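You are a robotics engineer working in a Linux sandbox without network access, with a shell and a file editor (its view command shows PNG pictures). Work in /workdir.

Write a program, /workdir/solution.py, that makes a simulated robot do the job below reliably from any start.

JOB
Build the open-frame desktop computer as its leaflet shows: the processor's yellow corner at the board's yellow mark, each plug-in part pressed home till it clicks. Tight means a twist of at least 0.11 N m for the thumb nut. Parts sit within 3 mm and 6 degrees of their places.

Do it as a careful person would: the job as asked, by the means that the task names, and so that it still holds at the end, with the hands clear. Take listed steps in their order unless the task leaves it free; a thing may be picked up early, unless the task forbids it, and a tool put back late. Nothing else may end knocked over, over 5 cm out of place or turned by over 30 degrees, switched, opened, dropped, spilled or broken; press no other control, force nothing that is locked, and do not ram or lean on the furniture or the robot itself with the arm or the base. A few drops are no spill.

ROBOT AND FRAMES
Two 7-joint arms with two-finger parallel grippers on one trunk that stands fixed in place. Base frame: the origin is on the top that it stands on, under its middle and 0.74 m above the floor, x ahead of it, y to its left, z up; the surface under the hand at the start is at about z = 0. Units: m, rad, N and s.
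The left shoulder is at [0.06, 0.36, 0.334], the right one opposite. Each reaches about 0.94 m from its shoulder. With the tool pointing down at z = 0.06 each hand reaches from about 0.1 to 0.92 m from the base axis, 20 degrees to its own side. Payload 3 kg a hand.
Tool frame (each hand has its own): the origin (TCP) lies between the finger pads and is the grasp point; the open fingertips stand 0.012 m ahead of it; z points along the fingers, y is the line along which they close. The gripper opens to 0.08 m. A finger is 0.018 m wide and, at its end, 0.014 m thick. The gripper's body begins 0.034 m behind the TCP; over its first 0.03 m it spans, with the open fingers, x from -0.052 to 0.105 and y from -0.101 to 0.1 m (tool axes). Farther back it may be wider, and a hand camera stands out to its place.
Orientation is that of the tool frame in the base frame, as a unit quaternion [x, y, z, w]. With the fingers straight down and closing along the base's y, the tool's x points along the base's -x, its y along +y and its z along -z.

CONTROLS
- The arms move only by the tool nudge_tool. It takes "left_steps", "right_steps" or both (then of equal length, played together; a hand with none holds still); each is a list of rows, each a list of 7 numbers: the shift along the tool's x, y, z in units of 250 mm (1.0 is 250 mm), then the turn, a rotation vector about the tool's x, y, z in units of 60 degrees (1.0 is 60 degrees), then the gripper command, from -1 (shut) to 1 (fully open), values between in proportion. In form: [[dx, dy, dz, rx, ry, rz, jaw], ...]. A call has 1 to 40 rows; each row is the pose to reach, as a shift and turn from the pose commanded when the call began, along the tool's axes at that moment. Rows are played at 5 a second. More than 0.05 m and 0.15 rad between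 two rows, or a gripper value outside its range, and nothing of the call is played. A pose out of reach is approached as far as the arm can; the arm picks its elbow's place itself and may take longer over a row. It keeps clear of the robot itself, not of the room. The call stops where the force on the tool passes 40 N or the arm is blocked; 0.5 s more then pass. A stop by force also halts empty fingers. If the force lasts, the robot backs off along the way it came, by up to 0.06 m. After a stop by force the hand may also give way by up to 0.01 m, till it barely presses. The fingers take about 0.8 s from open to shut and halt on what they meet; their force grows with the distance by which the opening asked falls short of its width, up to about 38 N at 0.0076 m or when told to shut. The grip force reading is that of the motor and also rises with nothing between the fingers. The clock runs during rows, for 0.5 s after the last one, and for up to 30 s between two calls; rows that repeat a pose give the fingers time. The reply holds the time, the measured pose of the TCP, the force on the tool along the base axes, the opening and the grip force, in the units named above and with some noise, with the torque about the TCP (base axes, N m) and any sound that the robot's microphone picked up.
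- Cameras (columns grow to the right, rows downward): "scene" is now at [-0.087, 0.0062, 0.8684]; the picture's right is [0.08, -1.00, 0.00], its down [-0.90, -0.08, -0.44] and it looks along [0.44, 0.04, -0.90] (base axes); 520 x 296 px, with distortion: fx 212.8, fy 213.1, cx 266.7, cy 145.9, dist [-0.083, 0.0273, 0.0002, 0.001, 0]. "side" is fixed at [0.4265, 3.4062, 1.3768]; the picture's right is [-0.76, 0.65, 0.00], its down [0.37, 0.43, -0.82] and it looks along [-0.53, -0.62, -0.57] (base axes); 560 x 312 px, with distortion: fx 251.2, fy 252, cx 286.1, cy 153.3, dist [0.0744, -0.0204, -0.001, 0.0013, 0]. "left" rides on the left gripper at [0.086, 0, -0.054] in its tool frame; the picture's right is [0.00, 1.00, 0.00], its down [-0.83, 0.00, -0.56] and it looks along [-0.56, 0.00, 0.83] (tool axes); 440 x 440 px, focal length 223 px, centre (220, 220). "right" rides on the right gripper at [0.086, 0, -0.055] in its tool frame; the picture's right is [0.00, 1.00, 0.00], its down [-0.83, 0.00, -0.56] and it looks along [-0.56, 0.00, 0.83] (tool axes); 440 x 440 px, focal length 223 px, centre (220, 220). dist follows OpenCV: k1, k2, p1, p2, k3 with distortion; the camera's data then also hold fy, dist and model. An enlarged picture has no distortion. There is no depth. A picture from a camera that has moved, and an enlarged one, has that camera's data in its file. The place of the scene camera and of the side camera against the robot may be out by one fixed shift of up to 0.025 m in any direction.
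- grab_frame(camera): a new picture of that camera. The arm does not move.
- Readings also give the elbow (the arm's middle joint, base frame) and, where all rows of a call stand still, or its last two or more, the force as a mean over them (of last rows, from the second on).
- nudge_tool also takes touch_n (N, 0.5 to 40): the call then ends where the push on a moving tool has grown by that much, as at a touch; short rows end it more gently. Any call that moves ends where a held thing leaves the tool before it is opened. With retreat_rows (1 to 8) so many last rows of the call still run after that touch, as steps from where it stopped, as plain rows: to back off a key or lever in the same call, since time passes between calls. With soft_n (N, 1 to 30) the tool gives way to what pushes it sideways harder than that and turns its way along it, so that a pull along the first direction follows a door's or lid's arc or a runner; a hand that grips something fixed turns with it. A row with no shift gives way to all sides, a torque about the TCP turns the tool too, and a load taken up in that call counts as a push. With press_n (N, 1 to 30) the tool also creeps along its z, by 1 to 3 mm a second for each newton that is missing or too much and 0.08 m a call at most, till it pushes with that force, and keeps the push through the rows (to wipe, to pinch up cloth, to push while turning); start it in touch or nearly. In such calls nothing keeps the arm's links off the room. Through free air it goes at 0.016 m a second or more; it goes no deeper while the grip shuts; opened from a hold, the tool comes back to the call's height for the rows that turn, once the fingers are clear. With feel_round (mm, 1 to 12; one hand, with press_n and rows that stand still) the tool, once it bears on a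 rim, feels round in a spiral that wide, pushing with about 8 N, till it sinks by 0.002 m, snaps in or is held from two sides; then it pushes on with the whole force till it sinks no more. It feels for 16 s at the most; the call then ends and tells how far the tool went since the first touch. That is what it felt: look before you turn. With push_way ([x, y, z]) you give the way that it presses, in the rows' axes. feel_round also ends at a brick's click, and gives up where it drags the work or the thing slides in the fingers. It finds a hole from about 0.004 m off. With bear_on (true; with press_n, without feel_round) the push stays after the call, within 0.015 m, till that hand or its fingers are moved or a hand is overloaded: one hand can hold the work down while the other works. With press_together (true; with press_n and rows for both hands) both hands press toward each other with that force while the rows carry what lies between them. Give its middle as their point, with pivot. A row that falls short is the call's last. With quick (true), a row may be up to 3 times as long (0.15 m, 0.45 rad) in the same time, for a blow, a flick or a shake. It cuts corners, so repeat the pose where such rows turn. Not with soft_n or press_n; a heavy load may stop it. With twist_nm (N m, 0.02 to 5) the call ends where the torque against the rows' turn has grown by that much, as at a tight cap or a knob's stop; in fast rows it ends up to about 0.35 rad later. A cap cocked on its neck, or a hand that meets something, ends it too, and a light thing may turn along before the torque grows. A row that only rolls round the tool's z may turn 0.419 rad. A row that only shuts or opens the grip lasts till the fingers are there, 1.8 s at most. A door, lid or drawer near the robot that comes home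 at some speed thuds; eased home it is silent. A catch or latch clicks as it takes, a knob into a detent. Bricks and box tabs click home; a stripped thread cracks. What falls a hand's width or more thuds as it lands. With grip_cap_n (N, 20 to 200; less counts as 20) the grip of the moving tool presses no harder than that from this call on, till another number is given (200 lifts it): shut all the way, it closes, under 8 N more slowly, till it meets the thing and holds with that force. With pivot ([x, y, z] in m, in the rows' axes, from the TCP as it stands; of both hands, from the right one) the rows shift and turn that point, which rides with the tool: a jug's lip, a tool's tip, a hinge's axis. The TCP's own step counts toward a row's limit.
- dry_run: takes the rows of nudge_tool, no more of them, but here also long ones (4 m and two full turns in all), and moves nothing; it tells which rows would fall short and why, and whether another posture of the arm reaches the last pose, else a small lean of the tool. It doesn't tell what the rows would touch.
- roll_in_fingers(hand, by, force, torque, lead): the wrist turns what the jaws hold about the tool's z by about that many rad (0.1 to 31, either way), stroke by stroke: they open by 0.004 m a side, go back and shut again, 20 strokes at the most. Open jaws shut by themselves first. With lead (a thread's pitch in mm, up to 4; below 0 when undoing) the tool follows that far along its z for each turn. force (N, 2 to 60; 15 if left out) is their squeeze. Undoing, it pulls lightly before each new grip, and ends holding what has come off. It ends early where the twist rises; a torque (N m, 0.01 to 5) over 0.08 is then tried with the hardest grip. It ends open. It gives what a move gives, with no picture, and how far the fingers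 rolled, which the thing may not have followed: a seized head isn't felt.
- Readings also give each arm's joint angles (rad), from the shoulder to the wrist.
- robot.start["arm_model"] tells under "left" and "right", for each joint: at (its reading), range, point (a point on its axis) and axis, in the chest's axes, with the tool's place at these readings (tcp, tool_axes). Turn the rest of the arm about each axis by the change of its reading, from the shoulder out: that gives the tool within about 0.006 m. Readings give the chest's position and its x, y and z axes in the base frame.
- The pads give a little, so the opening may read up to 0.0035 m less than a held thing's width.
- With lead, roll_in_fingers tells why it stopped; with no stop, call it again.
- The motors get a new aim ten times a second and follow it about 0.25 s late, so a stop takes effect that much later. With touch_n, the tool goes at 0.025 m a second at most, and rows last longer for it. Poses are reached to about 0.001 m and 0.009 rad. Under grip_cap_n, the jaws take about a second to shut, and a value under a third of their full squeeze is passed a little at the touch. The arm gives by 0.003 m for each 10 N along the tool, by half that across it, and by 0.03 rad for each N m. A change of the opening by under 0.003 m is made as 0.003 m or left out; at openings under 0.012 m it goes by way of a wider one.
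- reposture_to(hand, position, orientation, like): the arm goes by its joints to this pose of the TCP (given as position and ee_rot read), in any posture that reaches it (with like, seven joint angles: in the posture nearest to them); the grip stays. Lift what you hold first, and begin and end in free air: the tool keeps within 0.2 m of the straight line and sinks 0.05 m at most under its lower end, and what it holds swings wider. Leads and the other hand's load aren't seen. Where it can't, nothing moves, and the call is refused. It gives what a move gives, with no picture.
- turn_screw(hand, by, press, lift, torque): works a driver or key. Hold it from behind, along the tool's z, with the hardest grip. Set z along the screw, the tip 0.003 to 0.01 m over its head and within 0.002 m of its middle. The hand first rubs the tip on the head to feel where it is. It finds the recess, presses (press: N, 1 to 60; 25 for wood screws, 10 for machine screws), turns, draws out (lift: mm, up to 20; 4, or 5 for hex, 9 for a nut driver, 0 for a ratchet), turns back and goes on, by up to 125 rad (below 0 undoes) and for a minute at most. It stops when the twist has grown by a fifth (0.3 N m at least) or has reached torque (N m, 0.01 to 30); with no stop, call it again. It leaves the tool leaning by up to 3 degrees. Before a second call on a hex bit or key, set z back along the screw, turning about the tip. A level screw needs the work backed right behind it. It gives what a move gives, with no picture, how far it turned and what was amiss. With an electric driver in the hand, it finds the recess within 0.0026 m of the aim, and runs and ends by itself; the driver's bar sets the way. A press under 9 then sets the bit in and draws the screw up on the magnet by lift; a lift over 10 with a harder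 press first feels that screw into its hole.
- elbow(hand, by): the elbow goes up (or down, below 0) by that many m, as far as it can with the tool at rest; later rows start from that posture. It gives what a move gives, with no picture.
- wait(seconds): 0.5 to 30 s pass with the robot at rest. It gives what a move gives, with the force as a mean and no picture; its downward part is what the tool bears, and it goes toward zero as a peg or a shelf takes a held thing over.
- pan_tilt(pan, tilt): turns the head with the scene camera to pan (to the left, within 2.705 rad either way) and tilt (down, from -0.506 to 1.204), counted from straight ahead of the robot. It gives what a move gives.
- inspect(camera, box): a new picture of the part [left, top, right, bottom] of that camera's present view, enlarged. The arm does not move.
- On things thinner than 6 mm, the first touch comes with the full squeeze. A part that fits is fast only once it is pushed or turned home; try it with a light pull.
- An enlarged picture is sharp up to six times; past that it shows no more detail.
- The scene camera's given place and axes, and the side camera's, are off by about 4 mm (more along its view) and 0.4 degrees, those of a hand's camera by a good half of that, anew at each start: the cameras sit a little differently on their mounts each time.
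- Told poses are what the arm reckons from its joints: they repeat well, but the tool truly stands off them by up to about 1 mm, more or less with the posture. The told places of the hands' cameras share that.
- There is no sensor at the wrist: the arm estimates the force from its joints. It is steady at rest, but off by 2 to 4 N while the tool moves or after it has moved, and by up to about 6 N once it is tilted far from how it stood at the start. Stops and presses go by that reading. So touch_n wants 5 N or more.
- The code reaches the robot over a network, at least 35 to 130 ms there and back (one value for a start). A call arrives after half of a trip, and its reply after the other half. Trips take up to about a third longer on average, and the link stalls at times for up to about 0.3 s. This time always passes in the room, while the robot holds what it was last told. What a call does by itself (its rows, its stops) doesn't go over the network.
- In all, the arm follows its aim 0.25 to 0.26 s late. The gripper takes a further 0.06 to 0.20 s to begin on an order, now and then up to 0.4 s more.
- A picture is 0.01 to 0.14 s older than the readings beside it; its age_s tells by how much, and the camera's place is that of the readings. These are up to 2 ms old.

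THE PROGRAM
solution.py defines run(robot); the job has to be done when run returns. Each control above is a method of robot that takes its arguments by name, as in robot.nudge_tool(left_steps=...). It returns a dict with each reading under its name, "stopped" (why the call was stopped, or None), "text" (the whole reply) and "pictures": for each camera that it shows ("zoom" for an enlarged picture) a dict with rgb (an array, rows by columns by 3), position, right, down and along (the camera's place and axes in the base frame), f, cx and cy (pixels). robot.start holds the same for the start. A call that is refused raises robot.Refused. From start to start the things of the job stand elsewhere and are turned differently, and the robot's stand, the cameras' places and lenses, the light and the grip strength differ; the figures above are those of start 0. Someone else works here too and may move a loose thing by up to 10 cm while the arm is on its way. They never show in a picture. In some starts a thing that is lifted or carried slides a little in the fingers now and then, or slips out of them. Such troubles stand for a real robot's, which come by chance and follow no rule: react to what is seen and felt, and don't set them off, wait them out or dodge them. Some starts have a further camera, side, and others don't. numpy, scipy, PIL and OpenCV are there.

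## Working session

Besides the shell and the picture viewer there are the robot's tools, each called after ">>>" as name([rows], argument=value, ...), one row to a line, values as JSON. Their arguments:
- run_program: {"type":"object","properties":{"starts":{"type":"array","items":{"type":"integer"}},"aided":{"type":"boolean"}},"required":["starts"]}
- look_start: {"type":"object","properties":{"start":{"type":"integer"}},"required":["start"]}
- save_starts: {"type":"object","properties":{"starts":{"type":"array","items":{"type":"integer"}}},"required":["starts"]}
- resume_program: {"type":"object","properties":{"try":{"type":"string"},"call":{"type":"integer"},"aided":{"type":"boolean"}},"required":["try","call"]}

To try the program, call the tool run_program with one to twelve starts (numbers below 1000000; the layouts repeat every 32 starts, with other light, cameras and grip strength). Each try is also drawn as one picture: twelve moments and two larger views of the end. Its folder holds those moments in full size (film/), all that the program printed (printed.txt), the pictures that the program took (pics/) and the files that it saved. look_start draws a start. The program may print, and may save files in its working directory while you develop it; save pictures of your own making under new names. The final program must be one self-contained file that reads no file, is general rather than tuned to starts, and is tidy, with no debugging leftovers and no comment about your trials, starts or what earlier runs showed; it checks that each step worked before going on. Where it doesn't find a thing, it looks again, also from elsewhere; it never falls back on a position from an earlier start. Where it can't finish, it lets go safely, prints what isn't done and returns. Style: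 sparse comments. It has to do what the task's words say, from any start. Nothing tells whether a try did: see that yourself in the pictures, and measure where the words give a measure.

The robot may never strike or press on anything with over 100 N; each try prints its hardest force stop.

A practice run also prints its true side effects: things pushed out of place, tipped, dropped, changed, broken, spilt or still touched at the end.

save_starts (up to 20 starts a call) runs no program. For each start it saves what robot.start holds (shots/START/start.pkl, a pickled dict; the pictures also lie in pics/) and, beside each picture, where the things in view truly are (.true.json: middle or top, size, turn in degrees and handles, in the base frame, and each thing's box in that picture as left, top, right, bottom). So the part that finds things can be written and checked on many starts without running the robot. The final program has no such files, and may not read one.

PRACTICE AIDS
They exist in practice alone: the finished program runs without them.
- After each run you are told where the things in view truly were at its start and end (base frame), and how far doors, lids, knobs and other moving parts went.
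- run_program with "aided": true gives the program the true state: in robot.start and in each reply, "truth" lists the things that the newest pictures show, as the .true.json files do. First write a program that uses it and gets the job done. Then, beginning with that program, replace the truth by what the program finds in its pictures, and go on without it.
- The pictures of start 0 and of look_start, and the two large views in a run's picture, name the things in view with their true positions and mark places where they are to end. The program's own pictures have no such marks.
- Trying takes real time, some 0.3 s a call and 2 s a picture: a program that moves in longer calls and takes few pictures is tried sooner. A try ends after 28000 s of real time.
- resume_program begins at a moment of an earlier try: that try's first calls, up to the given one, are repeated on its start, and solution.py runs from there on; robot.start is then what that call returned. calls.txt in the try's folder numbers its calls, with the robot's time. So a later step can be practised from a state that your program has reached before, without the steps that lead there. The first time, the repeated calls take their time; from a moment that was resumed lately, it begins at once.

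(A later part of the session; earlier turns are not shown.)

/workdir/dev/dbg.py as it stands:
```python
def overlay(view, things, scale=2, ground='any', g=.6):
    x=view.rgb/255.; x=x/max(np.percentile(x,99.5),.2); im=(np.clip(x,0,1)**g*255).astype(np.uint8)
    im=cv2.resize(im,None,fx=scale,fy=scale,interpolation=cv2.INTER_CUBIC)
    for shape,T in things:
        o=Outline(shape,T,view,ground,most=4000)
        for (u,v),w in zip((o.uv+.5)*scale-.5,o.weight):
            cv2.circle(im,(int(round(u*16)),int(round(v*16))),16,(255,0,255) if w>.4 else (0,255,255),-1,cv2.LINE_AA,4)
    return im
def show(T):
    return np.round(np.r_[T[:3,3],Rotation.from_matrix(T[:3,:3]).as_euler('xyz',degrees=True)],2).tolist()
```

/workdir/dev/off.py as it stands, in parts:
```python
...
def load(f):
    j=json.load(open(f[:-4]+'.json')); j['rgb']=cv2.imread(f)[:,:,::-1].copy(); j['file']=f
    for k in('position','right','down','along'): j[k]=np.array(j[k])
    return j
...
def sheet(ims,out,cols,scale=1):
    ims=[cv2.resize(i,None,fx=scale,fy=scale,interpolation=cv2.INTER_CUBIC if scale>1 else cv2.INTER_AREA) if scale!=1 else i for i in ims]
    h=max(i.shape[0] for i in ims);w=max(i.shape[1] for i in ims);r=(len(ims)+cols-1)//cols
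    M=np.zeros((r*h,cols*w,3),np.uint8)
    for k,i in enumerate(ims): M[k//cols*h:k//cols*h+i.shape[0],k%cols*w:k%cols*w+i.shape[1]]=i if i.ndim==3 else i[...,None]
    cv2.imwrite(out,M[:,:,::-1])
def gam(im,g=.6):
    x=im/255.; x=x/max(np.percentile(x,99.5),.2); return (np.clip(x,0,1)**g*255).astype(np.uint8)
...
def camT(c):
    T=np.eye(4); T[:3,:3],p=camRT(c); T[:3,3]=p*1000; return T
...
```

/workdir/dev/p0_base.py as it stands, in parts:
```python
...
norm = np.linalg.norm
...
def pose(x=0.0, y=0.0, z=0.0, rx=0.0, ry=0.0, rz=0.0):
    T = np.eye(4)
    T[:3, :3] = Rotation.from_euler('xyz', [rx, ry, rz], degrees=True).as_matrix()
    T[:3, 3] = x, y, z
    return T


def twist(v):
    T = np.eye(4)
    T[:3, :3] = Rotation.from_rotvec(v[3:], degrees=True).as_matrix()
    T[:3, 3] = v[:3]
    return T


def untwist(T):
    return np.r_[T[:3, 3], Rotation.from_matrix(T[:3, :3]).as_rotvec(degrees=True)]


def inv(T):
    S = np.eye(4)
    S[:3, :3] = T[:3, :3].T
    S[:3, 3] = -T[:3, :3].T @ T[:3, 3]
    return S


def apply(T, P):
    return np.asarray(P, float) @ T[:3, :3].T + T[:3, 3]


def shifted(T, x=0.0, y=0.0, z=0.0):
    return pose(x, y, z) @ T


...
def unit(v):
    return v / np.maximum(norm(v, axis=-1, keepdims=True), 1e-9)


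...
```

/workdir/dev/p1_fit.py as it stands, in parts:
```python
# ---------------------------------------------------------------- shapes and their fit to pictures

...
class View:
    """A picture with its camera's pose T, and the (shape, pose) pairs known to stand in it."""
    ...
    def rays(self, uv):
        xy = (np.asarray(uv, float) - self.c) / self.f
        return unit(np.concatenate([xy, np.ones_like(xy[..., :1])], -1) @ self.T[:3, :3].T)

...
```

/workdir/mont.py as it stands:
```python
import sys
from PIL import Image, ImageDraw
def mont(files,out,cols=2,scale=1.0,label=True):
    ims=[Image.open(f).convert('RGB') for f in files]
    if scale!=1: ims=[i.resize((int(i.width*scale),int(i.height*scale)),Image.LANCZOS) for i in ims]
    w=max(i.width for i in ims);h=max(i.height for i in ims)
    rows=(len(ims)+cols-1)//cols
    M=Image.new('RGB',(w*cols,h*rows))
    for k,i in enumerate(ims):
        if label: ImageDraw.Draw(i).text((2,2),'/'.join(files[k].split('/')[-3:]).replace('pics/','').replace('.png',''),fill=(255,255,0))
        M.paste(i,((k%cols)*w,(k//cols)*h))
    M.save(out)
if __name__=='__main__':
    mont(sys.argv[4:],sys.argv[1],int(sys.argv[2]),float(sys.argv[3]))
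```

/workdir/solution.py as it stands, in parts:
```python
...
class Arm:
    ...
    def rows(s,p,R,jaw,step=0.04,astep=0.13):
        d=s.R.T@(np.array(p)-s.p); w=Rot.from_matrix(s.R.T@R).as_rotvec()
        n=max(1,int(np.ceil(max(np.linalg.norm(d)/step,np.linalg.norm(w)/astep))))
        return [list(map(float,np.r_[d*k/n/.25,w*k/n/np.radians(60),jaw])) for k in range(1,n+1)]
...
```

View /workdir/v/a.png

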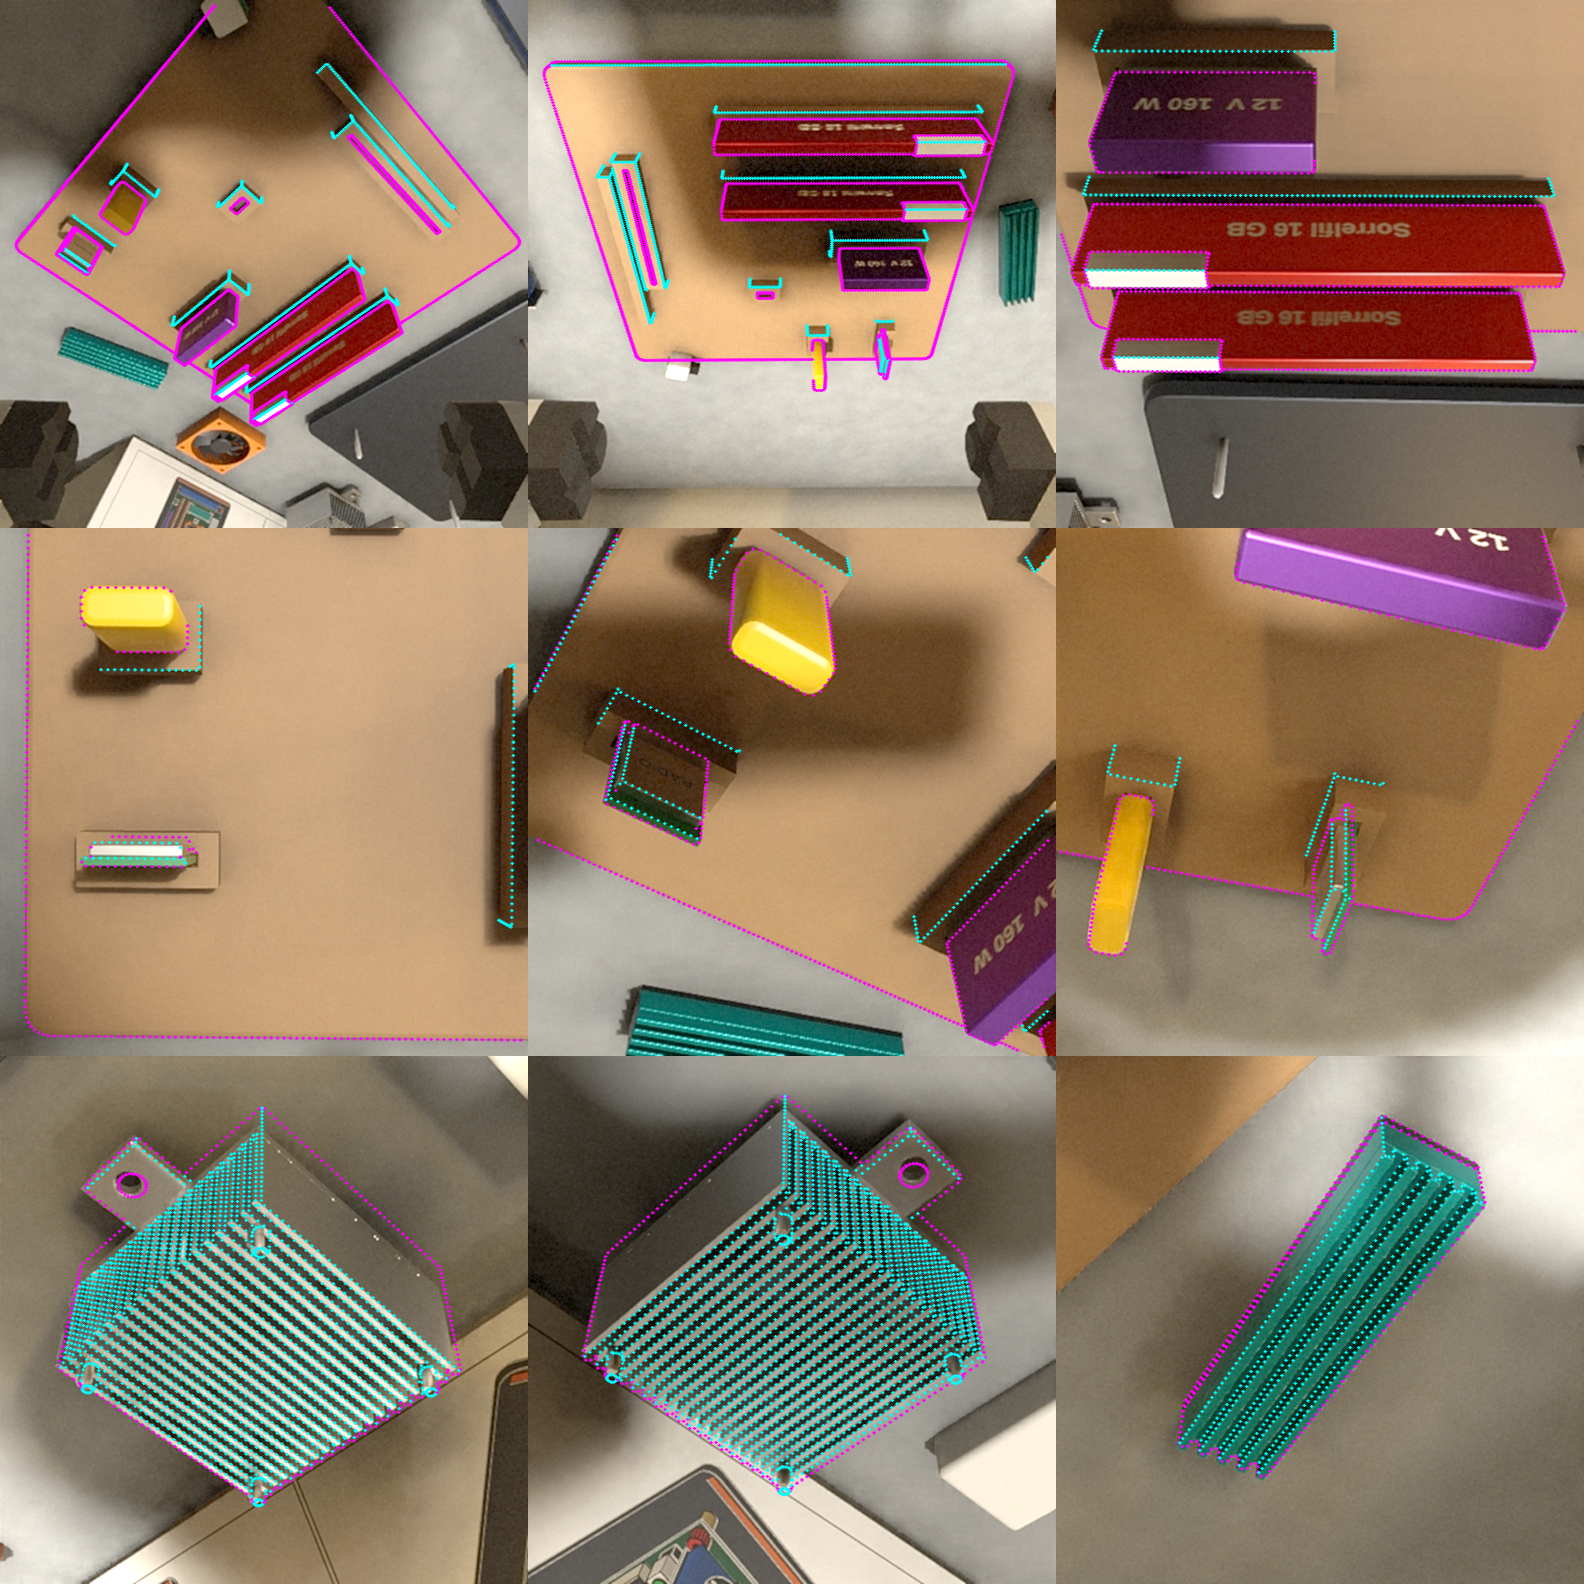

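```bash
cd /workdir
cat > t6.py <<'E'
import sys,time,pickle; sys.path.insert(0,'dev')
from off import *
ims=[]
for s in (0,3,7,12):
    c=load(f'shots/{s}/pics/000_scene.png'); T=camT(c)
    xs=np.arange(900,-250,-2.); ys=np.arange(800,-900,-2.); Y,X=np.meshgrid(ys,xs)
    Q=apply(inv(T),np.stack([X,Y,0*X],-1)).reshape(-1,3)
    uv,_=cv2.projectPoints(Q,np.zeros(3),np.zeros(3),np.array([[c['f'],0,c['cx']-.5],[0,c['fy'],c['cy']-.5],[0,0,1]]),np.array(c['dist'],float))
    im=cv2.remap(gam(c['rgb'],.5),uv.reshape(*X.shape,2).astype(np.float32),None,cv2.INTER_CUBIC); ov=im.copy()
    for x in range(-200,900,100): cv2.line(ov,(0,(900-x)//2),(850,(900-x)//2),(0,255,255)); cv2.putText(im,str(x),(2,(900-x)//2),0,.4,(255,255,0))
    for y in range(-800,800,100): cv2.line(ov,((800-y)//2,0),((800-y)//2,600),(0,255,255)); cv2.putText(im,str(y),((800-y)//2,12),0,.4,(255,255,0))
    ims.append(cv2.addWeighted(im,.8,ov,.2,0))
sheet(ims,'v/a.png',2,.9)
for s in range(16):
    st=pickle.load(open(f'shots/{s}/start.pkl','rb')); print(s,st['left_position'],st['right_position'],st['chest position'],st['head pan, tilt'],st['pictures']['scene']['position'],st['pictures']['left']['f'],st['pictures']['left']['rgb'].shape,st['pictures']['scene']['rgb'].shape,st['pictures']['scene']['f'],st['arm_model']['left']['point'][0])
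E
python3 t6.py
```

```text
0 [0.5072, 0.4404, 0.2551] [0.5986, -0.1309, 0.3236] [0.0, 0.0, 0.3341] [0.084, 1.117] [-0.087  0.006  0.868] 223.0 (440, 440, 3) (296, 520, 3) 212.8 [0.06, 0.36, 0.0]
1 [0.5185, 0.115, 0.3196] [0.5055, -0.2698, 0.283] [-0.0, -0.0001, 0.3341] [-0.279, 1.094] [-0.087 -0.021  0.87 ] 223.0 (440, 440, 3) (296, 520, 3) 250.4 [0.06, 0.36, 0.0]
2 [0.5554, 0.0758, 0.2945] [0.4569, -0.2794, 0.2394] [0.0, 0.0001, 0.3342] [-0.204, 1.093] [-0.086 -0.015  0.87 ] 223.0 (440, 440, 3) (296, 520, 3) 241.9 [0.06, 0.36, 0.0]
3 [0.5229, 0.308, 0.3429] [0.5533, -0.1581, 0.3029] [-0.0, 0.0, 0.3339] [0.168, 1.199] [-0.095  0.011  0.863] 223.0 (440, 440, 3) (296, 520, 3) 197.9 [0.06, 0.36, 0.0]
4 [0.6383, 0.1751, 0.2504] [0.5094, -0.2279, 0.2875] [0.0001, -0.0, 0.334] [-0.105, 1.094] [-0.085 -0.008  0.87 ] 223.0 (440, 440, 3) (296, 520, 3) 253.3 [0.06, 0.36, 0.0]
5 [0.494, 0.2649, 0.2561] [0.5868, -0.2824, 0.2656] [0.0001, -0.0, 0.3339] [-0.005, 1.133] [-0.088 -0.     0.867] 223.0 (440, 440, 3) (296, 520, 3) 267.3 [0.06, 0.36, 0.0]
6 [0.506, 0.1271, 0.326] [0.504, -0.2787, 0.2752] [0.0, -0.0001, 0.334] [-0.019, 1.114] [-0.086 -0.001  0.869] 223.0 (440, 440, 3) (296, 520, 3) 238.5 [0.06, 0.36, 0.0]
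7 [0.5866, 0.1033, 0.3138] [0.4661, -0.4081, 0.3213] [0.0001, -0.0002, 0.3339] [-0.209, 1.11] [-0.087 -0.015  0.869] 223.0 (440, 440, 3) (296, 520, 3) 242.1 [0.06, 0.36, 0.0]
8 [0.5601, 0.0991, 0.3454] [0.4415, -0.3692, 0.3305] [0.0001, 0.0, 0.3342] [-0.093, 1.094] [-0.085 -0.007  0.87 ] 223.0 (440, 440, 3) (296, 520, 3) 231.7 [0.06, 0.36, 0.0]
9 [0.5946, 0.1414, 0.2721] [0.4807, -0.2612, 0.3287] [0.0, 0.0, 0.334] [-0.25, 1.094] [-0.087 -0.019  0.87 ] 223.0 (440, 440, 3) (296, 520, 3) 244.7 [0.06, 0.36, 0.0]
10 [0.4796, 0.3044, 0.3067] [0.4976, -0.171, 0.3392] [-0.0001, 0.0, 0.3342] [0.148, 1.134] [-0.089  0.011  0.867] 223.0 (440, 440, 3) (296, 520, 3) 271.2 [0.06, 0.36, 0.0]
11 [0.5471, 0.2263, 0.3065] [0.5443, -0.3122, 0.2803] [0.0001, 0.0001, 0.334] [-0.215, 1.11] [-0.088 -0.016  0.869] 223.0 (440, 440, 3) (296, 520, 3) 206.1 [0.06, 0.36, 0.0]
12 [0.5573, 0.202, 0.284] [0.5075, -0.3068, 0.3236] [0.0, 0.0, 0.3341] [-0.26, 1.192] [-0.096 -0.017  0.863] 223.0 (440, 440, 3) (296, 520, 3) 198.7 [0.06, 0.36, 0.0]
13 [0.4857, 0.2668, 0.3239] [0.5531, -0.2484, 0.2555] [-0.0001, -0.0, 0.334] [0.024, 1.175] [-0.092  0.002  0.865] 223.0 (440, 440, 3) (296, 520, 3) 261.6 [0.06, 0.36, 0.0]
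14 [0.5619, 0.2587, 0.2923] [0.558, -0.2648, 0.2495] [0.0, -0.0, 0.3341] [-0.08, 1.115] [-0.087 -0.006  0.869] 223.0 (440, 440, 3) (296, 520, 3) 219.5 [0.06, 0.36, 0.0]
15 [0.5393, 0.1629, 0.2971] [0.5688, -0.2218, 0.28] [0.0001, -0.0001, 0.3339] [-0.077, 1.126] [-0.087 -0.005  0.868] 223.0 (440, 440, 3) (296, 520, 3) 211.8 [0.06, 0.36, 0.0]
```

View /workdir/v/a.png

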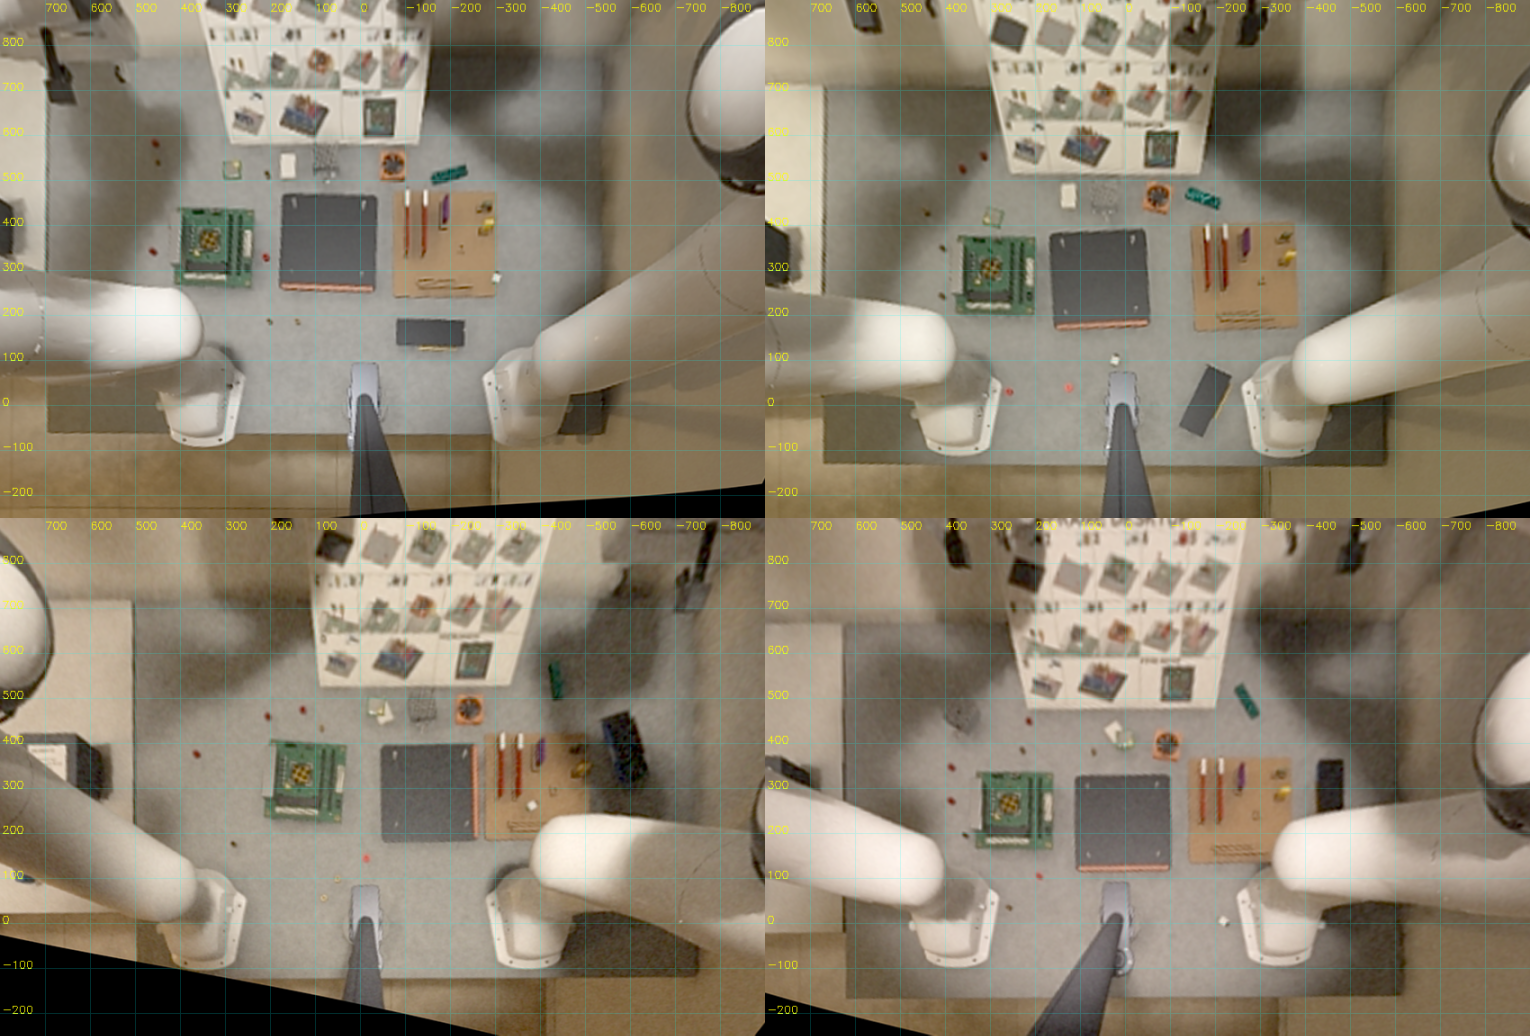

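```bash
cd /workdir
cat > dev/kin0.py <<'E'
class Chain:
    def __init__(self, model, chest):
        self.at, self.limits = np.array(model['at']), np.array(model['range'])
        self.points = apply(chest, 1000 * np.array(model['point']))
        self.axes = unit(np.array(model['axis']) @ chest[:3, :3].T)
        self.tool = np.eye(4)
        self.tool[:3, :3] = Rotation.from_matrix(np.array(model['tool_axes']).T).as_matrix()
        self.tool[:3, 3] = 1000 * np.array(model['tcp'])
        self.tool = chest @ self.tool
        self.K = np.array([np.cross(np.eye(3), a) for a in self.axes])
        self.KK = self.K @ self.K
    def links(self, q):
        d = (q - self.at)[:, None, None]
        L = np.tile(np.eye(4), (7, 1, 1))
        L[:, :3, :3] += np.sin(d) * self.K + (1 - np.cos(d)) * self.KK
        L[:, :3, 3] = self.points - (L[:, :3, :3] @ self.points[..., None])[..., 0]
        for i in range(1, 7):
            L[i] = L[i - 1] @ L[i]
        return L
    def fk(self,q): return self.links(q)[6]@self.tool
    def solve(self,T,q,rest=None):
        q=np.array(q,float)
        for _ in range(60):
            L=self.links(q); F=L[6]@self.tool
            a=(L[:,:3,:3]@self.axes[...,None])[...,0]; p=(L[:,:3,:3]@self.points[...,None])[...,0]+L[:,:3,3]
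            J=np.c_[np.cross(a,F[:3,3]-p)/300,a].T
            e=np.r_[(T[:3,3]-F[:3,3])/300,Rotation.from_matrix(T[:3,:3]@F[:3,:3].T).as_rotvec()]
            P=J.T@np.linalg.inv(J@J.T+1e-4*np.eye(6)); d=P@e
            if rest is not None: d+=(np.eye(7)-P@J)@(np.array([0,0,-q[2],0,0,0,0]))*.5
            d*=min(1,.3/max(norm(d),1e-9)); q=np.clip(q+d,*self.limits.T)
            if norm(d)<1e-5: break
        return q,norm(e)
def down(x,y,z,yaw=0,pitch=0): return pose(x,y,z,rz=yaw)@pose(ry=180)@pose(ry=pitch)
def readT(r,side):
    T=np.eye(4); T[:3,:3]=Rotation.from_quat(r[side+'_ee_rot']).as_matrix(); T[:3,3]=1000*np.array(r[side+'_position']); return T
E
cat > dev/e1.py <<'E'
import time
np.set_printoptions(suppress=True,precision=3,linewidth=170)
def run(robot):
    st=robot.start; chest=pose(*(1000*np.array(st['chest position'])))
    ch={s:Chain(st['arm_model'][s],chest) for s in('left','right')}
    q={s:np.array(st[s+'_joint angles']) for s in ch}
    def rep(s,T,like=None):
        like=ch[s].solve(T,q[s],1)[0] if like is None else like
        t=time.time()
        try: r=robot.reposture_to(hand=s,position=(T[:3,3]/1000).tolist(),orientation=Rotation.from_matrix(T[:3,:3]).as_quat().tolist(),like=like.tolist())
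        except robot.Refused as e: print('REFUSED',e); return
        q[s]=np.array(r[s+'_joint angles'])
        print('rep t',r['t'],'%.1fs'%(time.time()-t),r['stopped'],'dq',q[s]-like,'err',untwist(inv(T)@readT(r,s)),'fk',untwist(inv(ch[s].fk(q[s]))@readT(r,s)))
        return r
    r=rep('left',down(400,300,200)); print(r['text'][:300]); print(r.keys())
    rep('right',down(400,-300,250))
    rep('left',down(400,300,200,90))
    rep('left',down(400,300,200,-120))
    rep('left',down(400,300,180,-120))
    rep('left',down(300,100,150,-120))
    T=down(300,100,150,-120); r=rep('left',T)
    cmd=T.copy()
    def nudge(to,n=1,hold=0,**kw):
        nonlocal cmd
        d=untwist(inv(cmd)@to); rows=[list(np.r_[d[:3]/250,d[3:]/60]*k/n)+[1.0] for k in range(1,n+1)]; rows+=[rows[-1]]*hold
        r=robot.nudge_tool(left_steps=rows,**kw); cmd=to; q['left']=np.array(r['left_joint angles']); return r
    for goal in (T,shifted(T,0,0,-60),shifted(T,.5,0,-60),shifted(T,.5,.5,-60),shifted(T,0,0,-80),shifted(T,20,0,-80)@pose(rz=8),shifted(T,0,0,-70)):
        r=nudge(goal,3)
        for k in range(4):
            e=untwist(inv(goal)@readT(r,'left')); print(k,r['t'],e,r['left_contact_force'],r['left_moment'],q['left'] if k==0 else '')
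            r=nudge(cmd@twist(-e)) if k else nudge(cmd)
    rep('left',down(330,100,200,180,-25))
    robot.grab_frame(camera='left')
    rep('left',down(250,130,300,230,-45))
    robot.grab_frame(camera='left')
    rep('left',down(250,130,300,230,-85))
    robot.grab_frame(camera='left')
    rep('right',down(330,-100,250,-10,-70))
    robot.grab_frame(camera='right')
    r=robot.dry_run(left_steps=[[0,0,.1,0,0,0,1]]); print(r)
E
cat dev/p0_base.py dev/kin0.py dev/e1.py > solution.py
```

```text
(no output)
```

>>> run_program(starts=[0])

```text
start 0: the program ran to its end; ended at 56 s after 51 calls; force stops 0; side effects: none; picture: runs/006_start0/film.png
truly, at the start (base frame, m): open computer frame middle [0.363, 0.08, 0.019], turned -91.0 degrees; main board middle [0.346, 0.33, 0.036], turned -92.0 degrees; brass spacer middle [0.515, 0.217, 0.007], turned 65.0 degrees; brass spacer middle [0.544, 0.466, 0.007], turned 140.0 degrees; processor middle [0.53, 0.299, 0.002], turned 92.0 degrees; thumb nut middle [0.395, 0.43, 0.005], turned 117.0 degrees; thumb nut middle [0.587, 0.47, 0.005], turned 130.0 degrees; memory module middle [0.396, -0.092, 0.026], turned -90.0 degrees; memory module middle [0.396, -0.13, 0.026], turned -90.0 degrees; graphics card middle [0.158, -0.147, 0.01], turned 89.0 degrees; power module middle [0.421, -0.175, 0.029], turned -90.0 degrees; power button module middle [0.282, -0.291, 0.016], turned -79.0 degrees; drive module middle [0.516, -0.189, 0.007], turned -74.0 degrees; heat sink middle [0.541, 0.085, 0.02], turned -90.0 degrees; cooling fan middle [0.534, -0.063, 0.007], turned -91.0 degrees; computer leaflet middle [0.683, 0.09, 0.133], turned -90.0 degrees
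truly, at the end (base frame, m): open computer frame middle [0.363, 0.08, 0.019], turned -91.0 degrees; main board middle [0.346, 0.33, 0.036], turned -92.0 degrees; memory module middle [0.396, -0.092, 0.026], turned -90.0 degrees; graphics card middle [0.158, -0.147, 0.01], turned 89.0 degrees; drive module middle [0.516, -0.189, 0.007], turned -74.0 degrees; heat sink middle [0.541, 0.085, 0.02], turned -90.0 degrees; cooling fan middle [0.534, -0.063, 0.007], turned -91.0 degrees; card holder middle [0.361, -0.18, 0.01], turned -90.0 degrees; computer leaflet middle [0.683, 0.09, 0.133], turned -90.0 degrees
.07, 0.12] 
3 28.6 [-0.2   -0.346  0.2   -0.     0.    -0.001] [0.8, 0.4, 0.9] [-0.14, 0.06, 0.01] 
0 30.6 [-0.633 -0.096  0.3   -0.     0.    -0.001] [0.7, 0.4, 0.9] [-0.11, 0.05, 0.01] [ 0.803  0.023  0.021  2.866 -0.005  0.253 -1.264]
1 31.3 [-0.546 -0.146  0.3   -0.     0.    -0.001] [0.8, 0.3, 0.9] [-0.11, 0.05, 0.02] 
2 32.1 [ 0.82   0.22  -0.1   -0.     0.    -0.101] [0.6, 0.2, 0.6] [-0.11, -0.04, 0.11] 
3 32.9 [-0.683 -0.183 -0.2   -0.057  0.099 -0.001] [0.6, 0.2, 0.6] [-0.17, -0.09, 0.0] 
0 34.8 [-0.05  -0.087  0.1   -0.057  0.099 -0.001] [1.0, 0.5, 0.6] [-0.16, -0.02, 0.11] [ 0.801  0.105  0.021  2.855 -0.019  0.182 -1.255]
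1 35.6 [ 0.037 -0.137  0.    -0.057  0.099 -0.101] [0.9, 0.7, 0.4] [-0.16, -0.04, 0.1] 
2 36.4 [ 0.087 -0.05   0.    -0.057  0.099 -0.101] [0.8, 0.6, 0.4] [-0.17, -0.06, 0.1] 
3 37.1 [ 0.087 -0.05   0.    -0.057  0.099 -0.101] [0.8, 0.6, 0.5] [-0.15, -0.07, 0.11] 
0 39.0 [ 0.079 -0.062  0.4    0.103  0.05   0.049] [-0.4, -0.1, 0.2] [-0.18, -0.14, 0.02] [ 0.745  0.129  0.033  2.812 -0.028  0.202 -1.429]
1 39.8 [-0.062 -0.079  0.2   -0.05   0.103  0.049] [-0.5, 0.0, 0.1] [-0.2, -0.14, 0.01] 
2 40.6 [-0.062 -0.079  0.2   -0.05   0.103  0.049] [-0.4, -0.1, 0.2] [-0.18, -0.12, 0.02] 
3 41.4 [-0.062 -0.079  0.2   -0.05   0.103  0.049] [-0.3, 0.1, 0.2] [-0.21, -0.13, 0.02] 
0 43.3 [-0.123  0.187  0.1   -0.099 -0.057 -0.101] [0.9, -0.7, 0.3] [-0.04, 0.03, 0.05] [ 0.784  0.065  0.038  2.861 -0.017  0.215 -1.255]
1 44.1 [-0.073  0.273  0.2   -0.099 -0.057 -0.001] [0.8, -0.7, 0.3] [-0.02, 0.02, 0.04] 
2 44.9 [-0.073  0.273  0.1   -0.099 -0.057 -0.001] [0.7, -0.8, 0.3] [-0.01, 0.02, 0.05] 
3 45.6 [ 0.706 -0.177  0.2   -0.099 -0.057 -0.001] [0.7, -0.6, 0.2] [-0.01, 0.02, 0.03] 
rep t 49.1 0.9s None dq [ 0.032  0.001 -0.033 -0.001 -0.002  0.001 -0.   ] err [ 0.175  0.     0.139  0.025 -0.182  0.112] fk [ 0.243 -0.092  0.339  0.048 -0.061 -0.02 ]
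rep t 50.8 0.5s None dq [ 0.019 -0.003 -0.019  0.001 -0.009 -0.006  0.011] err [-0.327 -0.423 -0.38  -0.046 -0.031 -0.06 ] fk [ 0.147 -0.094  0.126 -0.021  0.014  0.057]
rep t 52.4 0.5s None dq [ 0.014 -0.004 -0.016  0.001 -0.003 -0.006  0.002] err [ 0.536 -0.104 -0.39  -0.053  0.221  0.109] fk [ 0.663 -0.154  0.402  0.078 -0.006 -0.008]
rep t 55.7 0.9s None dq [-1.23  -0.894  1.546  0.133  1.591 -0.925 -0.536] err [ 0.138  0.33   0.205  0.138  0.03  -0.011] fk [-0.382 -0.154 -0.004  0.07  -0.07  -0.029]
{'stopped': None, 'text': 'every row is in reach', 'every row is in reach': '', 'pictures': {}}
```

```bash
cd /workdir; d=$(ls -d runs/* | tail -1); head -c 3300 $d/printed.txt; python3 mont.py v/a.png 4 .9 $(ls $d/pics/*.png | tail -4)
```

```text
rep t 1.4 0.4s None dq [-0.007 -0.002  0.009  0.002  0.003 -0.006 -0.002] err [ 0.3   -0.2    0.3   -0.    -0.229 -0.115] fk [ 0.663  0.16   0.504  0.034  0.098 -0.174]
t: 1.4
left_position: [0.3997, 0.2998, 0.1997]
left_ee_rot: [-0.001, 1.0, 0.0, 0.002]
left_contact_force: [0.9, 0.0, 0.9]
left_moment: [0.05, 0.02, 0.05]
left_grip_width: 0.0799
left_finger_force: 0.2
left_joint angles: [0.168, -0.396, 0.009, 2.871, 0.003, 0.661, 0.173]
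left_elbow: [0.0149, 0.367, 0
dict_keys(['stopped', 'text', 't', 'left_position', 'left_ee_rot', 'left_contact_force', 'left_moment', 'left_grip_width', 'left_finger_force', 'left_joint angles', 'left_elbow', 'right_position', 'right_ee_rot', 'right_contact_force', 'right_moment', 'right_grip_width', 'right_finger_force', 'right_joint angles', 'right_elbow', 'chest position', 'chest axes', 'head pan, tilt', 'pictures'])
rep t 3.6 0.7s None dq [ 0.003 -0.003 -0.002  0.002 -0.003 -0.002  0.001] err [ 0.1    0.1   -0.1    0.115 -0.229 -0.115] fk [ 0.089 -0.257  0.389  0.079 -0.014  0.017]
rep t 6.5 0.9s None dq [-0.03   0.001  0.035 -0.     0.016 -0.    -0.011] err [ 0.    -0.2    0.4   -0.    -0.162 -0.   ] fk [-0.022 -0.19   0.146  0.     0.04  -0.036]
rep t 11.0 1.2s None dq [ 2.636  0.323 -2.656  0.016 -2.699 -0.305 -3.108] err [-0.383  0.337  0.    -0.157  0.042  0.254] fk [-0.257  0.404  0.299 -0.042  0.011  0.071]
rep t 13.9 0.9s None dq [ 0.014 -0.002 -0.017  0.002 -0.007 -0.001  0.002] err [ 0.123 -0.187  0.1   -0.157  0.042  0.098] fk [ 0.023  0.239  0.188 -0.042  0.105  0.016]
rep t 15.7 0.7s None dq [-0.013 -0.001  0.016  0.001  0.002 -0.002 -0.003] err [ 0.15   0.26   0.4   -0.057  0.099  0.098] fk [ 0.514  0.325  0.497  0.065 -0.002 -0.107]
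rep t 16.5 0.2s None dq [-0.013 -0.001  0.014  0.001  0.007 -0.004 -0.009] err [ 0.41   0.11   0.4   -0.157  0.042  0.254] fk [ 0.384 -0.382  0.672  0.03   0.121  0.073]
0 17.7 [ 0.41   0.11   0.4   -0.157  0.042  0.254] [2.0, -1.3, 1.0] [0.03, 0.26, 0.01] [ 0.812 -0.206  0.014  2.871  0.007  0.473 -1.278]
1 18.4 [ 0.41   0.11   0.4   -0.157  0.042  0.254] [2.1, -1.2, 0.9] [0.04, 0.28, 0.01] 
2 19.2 [-0.706  0.177 -0.1   -0.099 -0.057 -0.257] [1.2, -1.0, 0.8] [0.13, 0.14, 0.04] 
3 20.2 [ 0.073 -0.273 -0.1    0.512  0.031 -0.001] [1.3, -1.3, 0.9] [0.25, 0.01, 0.17] 
0 22.1 [-0.06   0.496  0.    -0.     0.    -0.001] [1.6, 0.2, 0.8] [0.07, 0.15, 0.13] [ 0.803  0.024  0.021  2.864 -0.005  0.253 -1.264]
1 22.9 [ 0.013  0.223 -0.2   -0.     0.    -0.001] [1.6, 0.1, 0.9] [0.06, 0.13, 0.13] 
2 23.6 [ 0.013  0.223 -0.1   -0.     0.    -0.101] [1.7, 0.1, 0.8] [0.06, 0.14, 0.15] 
3 24.4 [ 0.013  0.223 -0.1   -0.     0.    -0.001] [1.7, 0.2, 0.9] [0.04, 0.13, 0.14] 
0 26.3 [-0.15  -0.26  -0.1   -0.     0.    -0.101] [1.2, 0.1, 0.9] [0.03, 0.13, 0.04] [ 0.803  0.023  0.021  2.866 -0.005  0.253 -1.264]
1 27.1 [-0.15  -0.26  -0.1   -0.     0.    -0.001] [1.2, 0.1, 0.9] [0.04, 0.13, 0.05] 
2 27.9 [ 0.473  0.42   0.1   -0.     0.    -0.101] [0.8, 0.4, 1.2] [-0.02, 0.07, 0.12] 
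3 28.6 [-0.2   -0.346  0.2   -0.     0.    -0.001] [0.8, 0.4, 0.9] [-0.14, 0.06, 0.01] 
0 30.6 [-0.633 -0.096  0.3   -0.     0.    -0.001] [0.7, 0.4, 0.9] [-0.11, 0.05, 0.01] [ 0.803  0.023  0.021  2.866 -0.005  0.253 -1.264]
1 31.3 [-0.546 -0.146  0.3   -0.     0.    -0.001] [0.8, 0.3, 0.9] [-0.11, 0.05,
```

View /workdir/v/a.png

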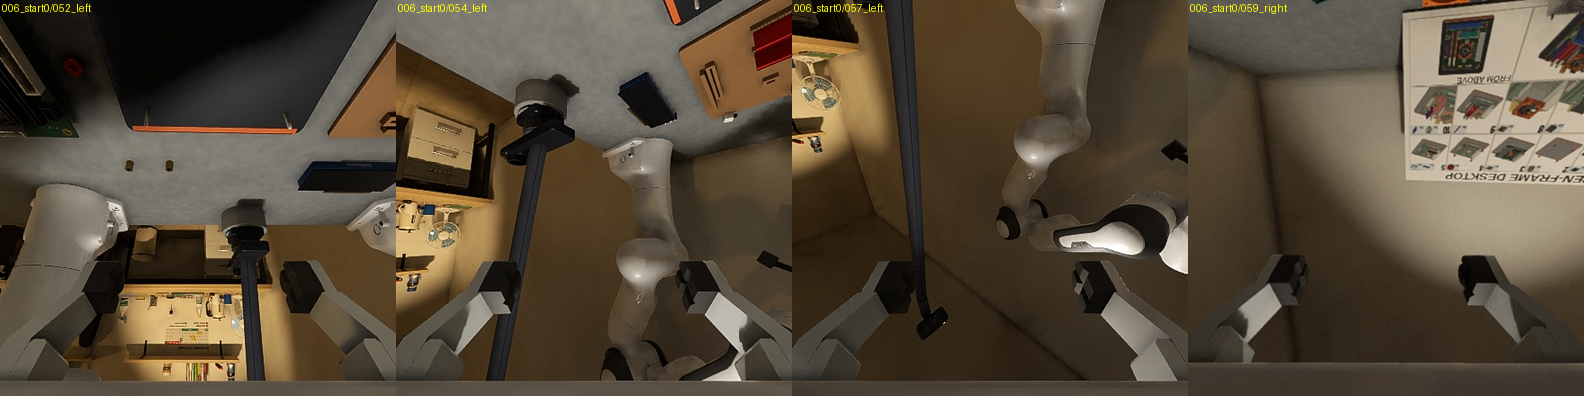

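```bash
cd /workdir
cat > t7.py <<'E'
import sys,time,pickle; sys.path.insert(0,'dev')
from off import *
d=sorted(glob.glob('runs/006*'))[0]
P=[load(f) for f in sorted(glob.glob(d+'/pics/*.png'))[-4:-1]]
V=[View(c,camT(c)) for c in P]
def tri(obs):
    A=np.zeros((3,3));b=np.zeros(3)
    for i,uv in obs:
        r=V[i].rays(np.array(uv)/.9); M=np.eye(3)-np.outer(r,r); A+=M;b+=M@V[i].T[:3,3]
    return np.linalg.solve(A,b)
def aty(i,uv,y=0):
    r=V[i].rays(np.array(uv)/.9); p=V[i].T[:3,3]; return p+r*(y-p[1])/r[1]
print(tri([(0,(243,205)),(1,(541-396,85))]))
for uv in ((541,85),(520,93),(563,98),(570,133),(505,153),(535,160),(520,250),(500,370)): print(uv,aty(1,(uv[0]-396,uv[1])))
for uv in ((903,10),(912,150),(921,295),(933,322)): print(uv,aty(2,(uv[0]-792,uv[1])))
sheet([gam(P[1]['rgb'][40:240,80:300],.5)],'v/a.png',1,3)
E
python3 t7.py
```

```text
[-11.66  -11.117 -29.352]
(541, 85) [  1.128   0.    -20.945]
(520, 93) [-81.416   0.    -44.192]
(563, 98) [70.43   0.    42.155]
(570, 133) [ 90.56    0.    115.619]
(505, 153) [-129.703    0.      89.791]
(535, 160) [ -4.762   0.    138.125]
(520, 250) [-36.51    0.    305.572]
(500, 370) [-76.121   0.    514.492]
(903, 10) [  5.589   0.    140.178]
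(912, 150) [-35.553   0.    316.912]
(921, 295) [-155.116    0.     822.068]
(933, 322) [-114.831    0.     931.254]
```

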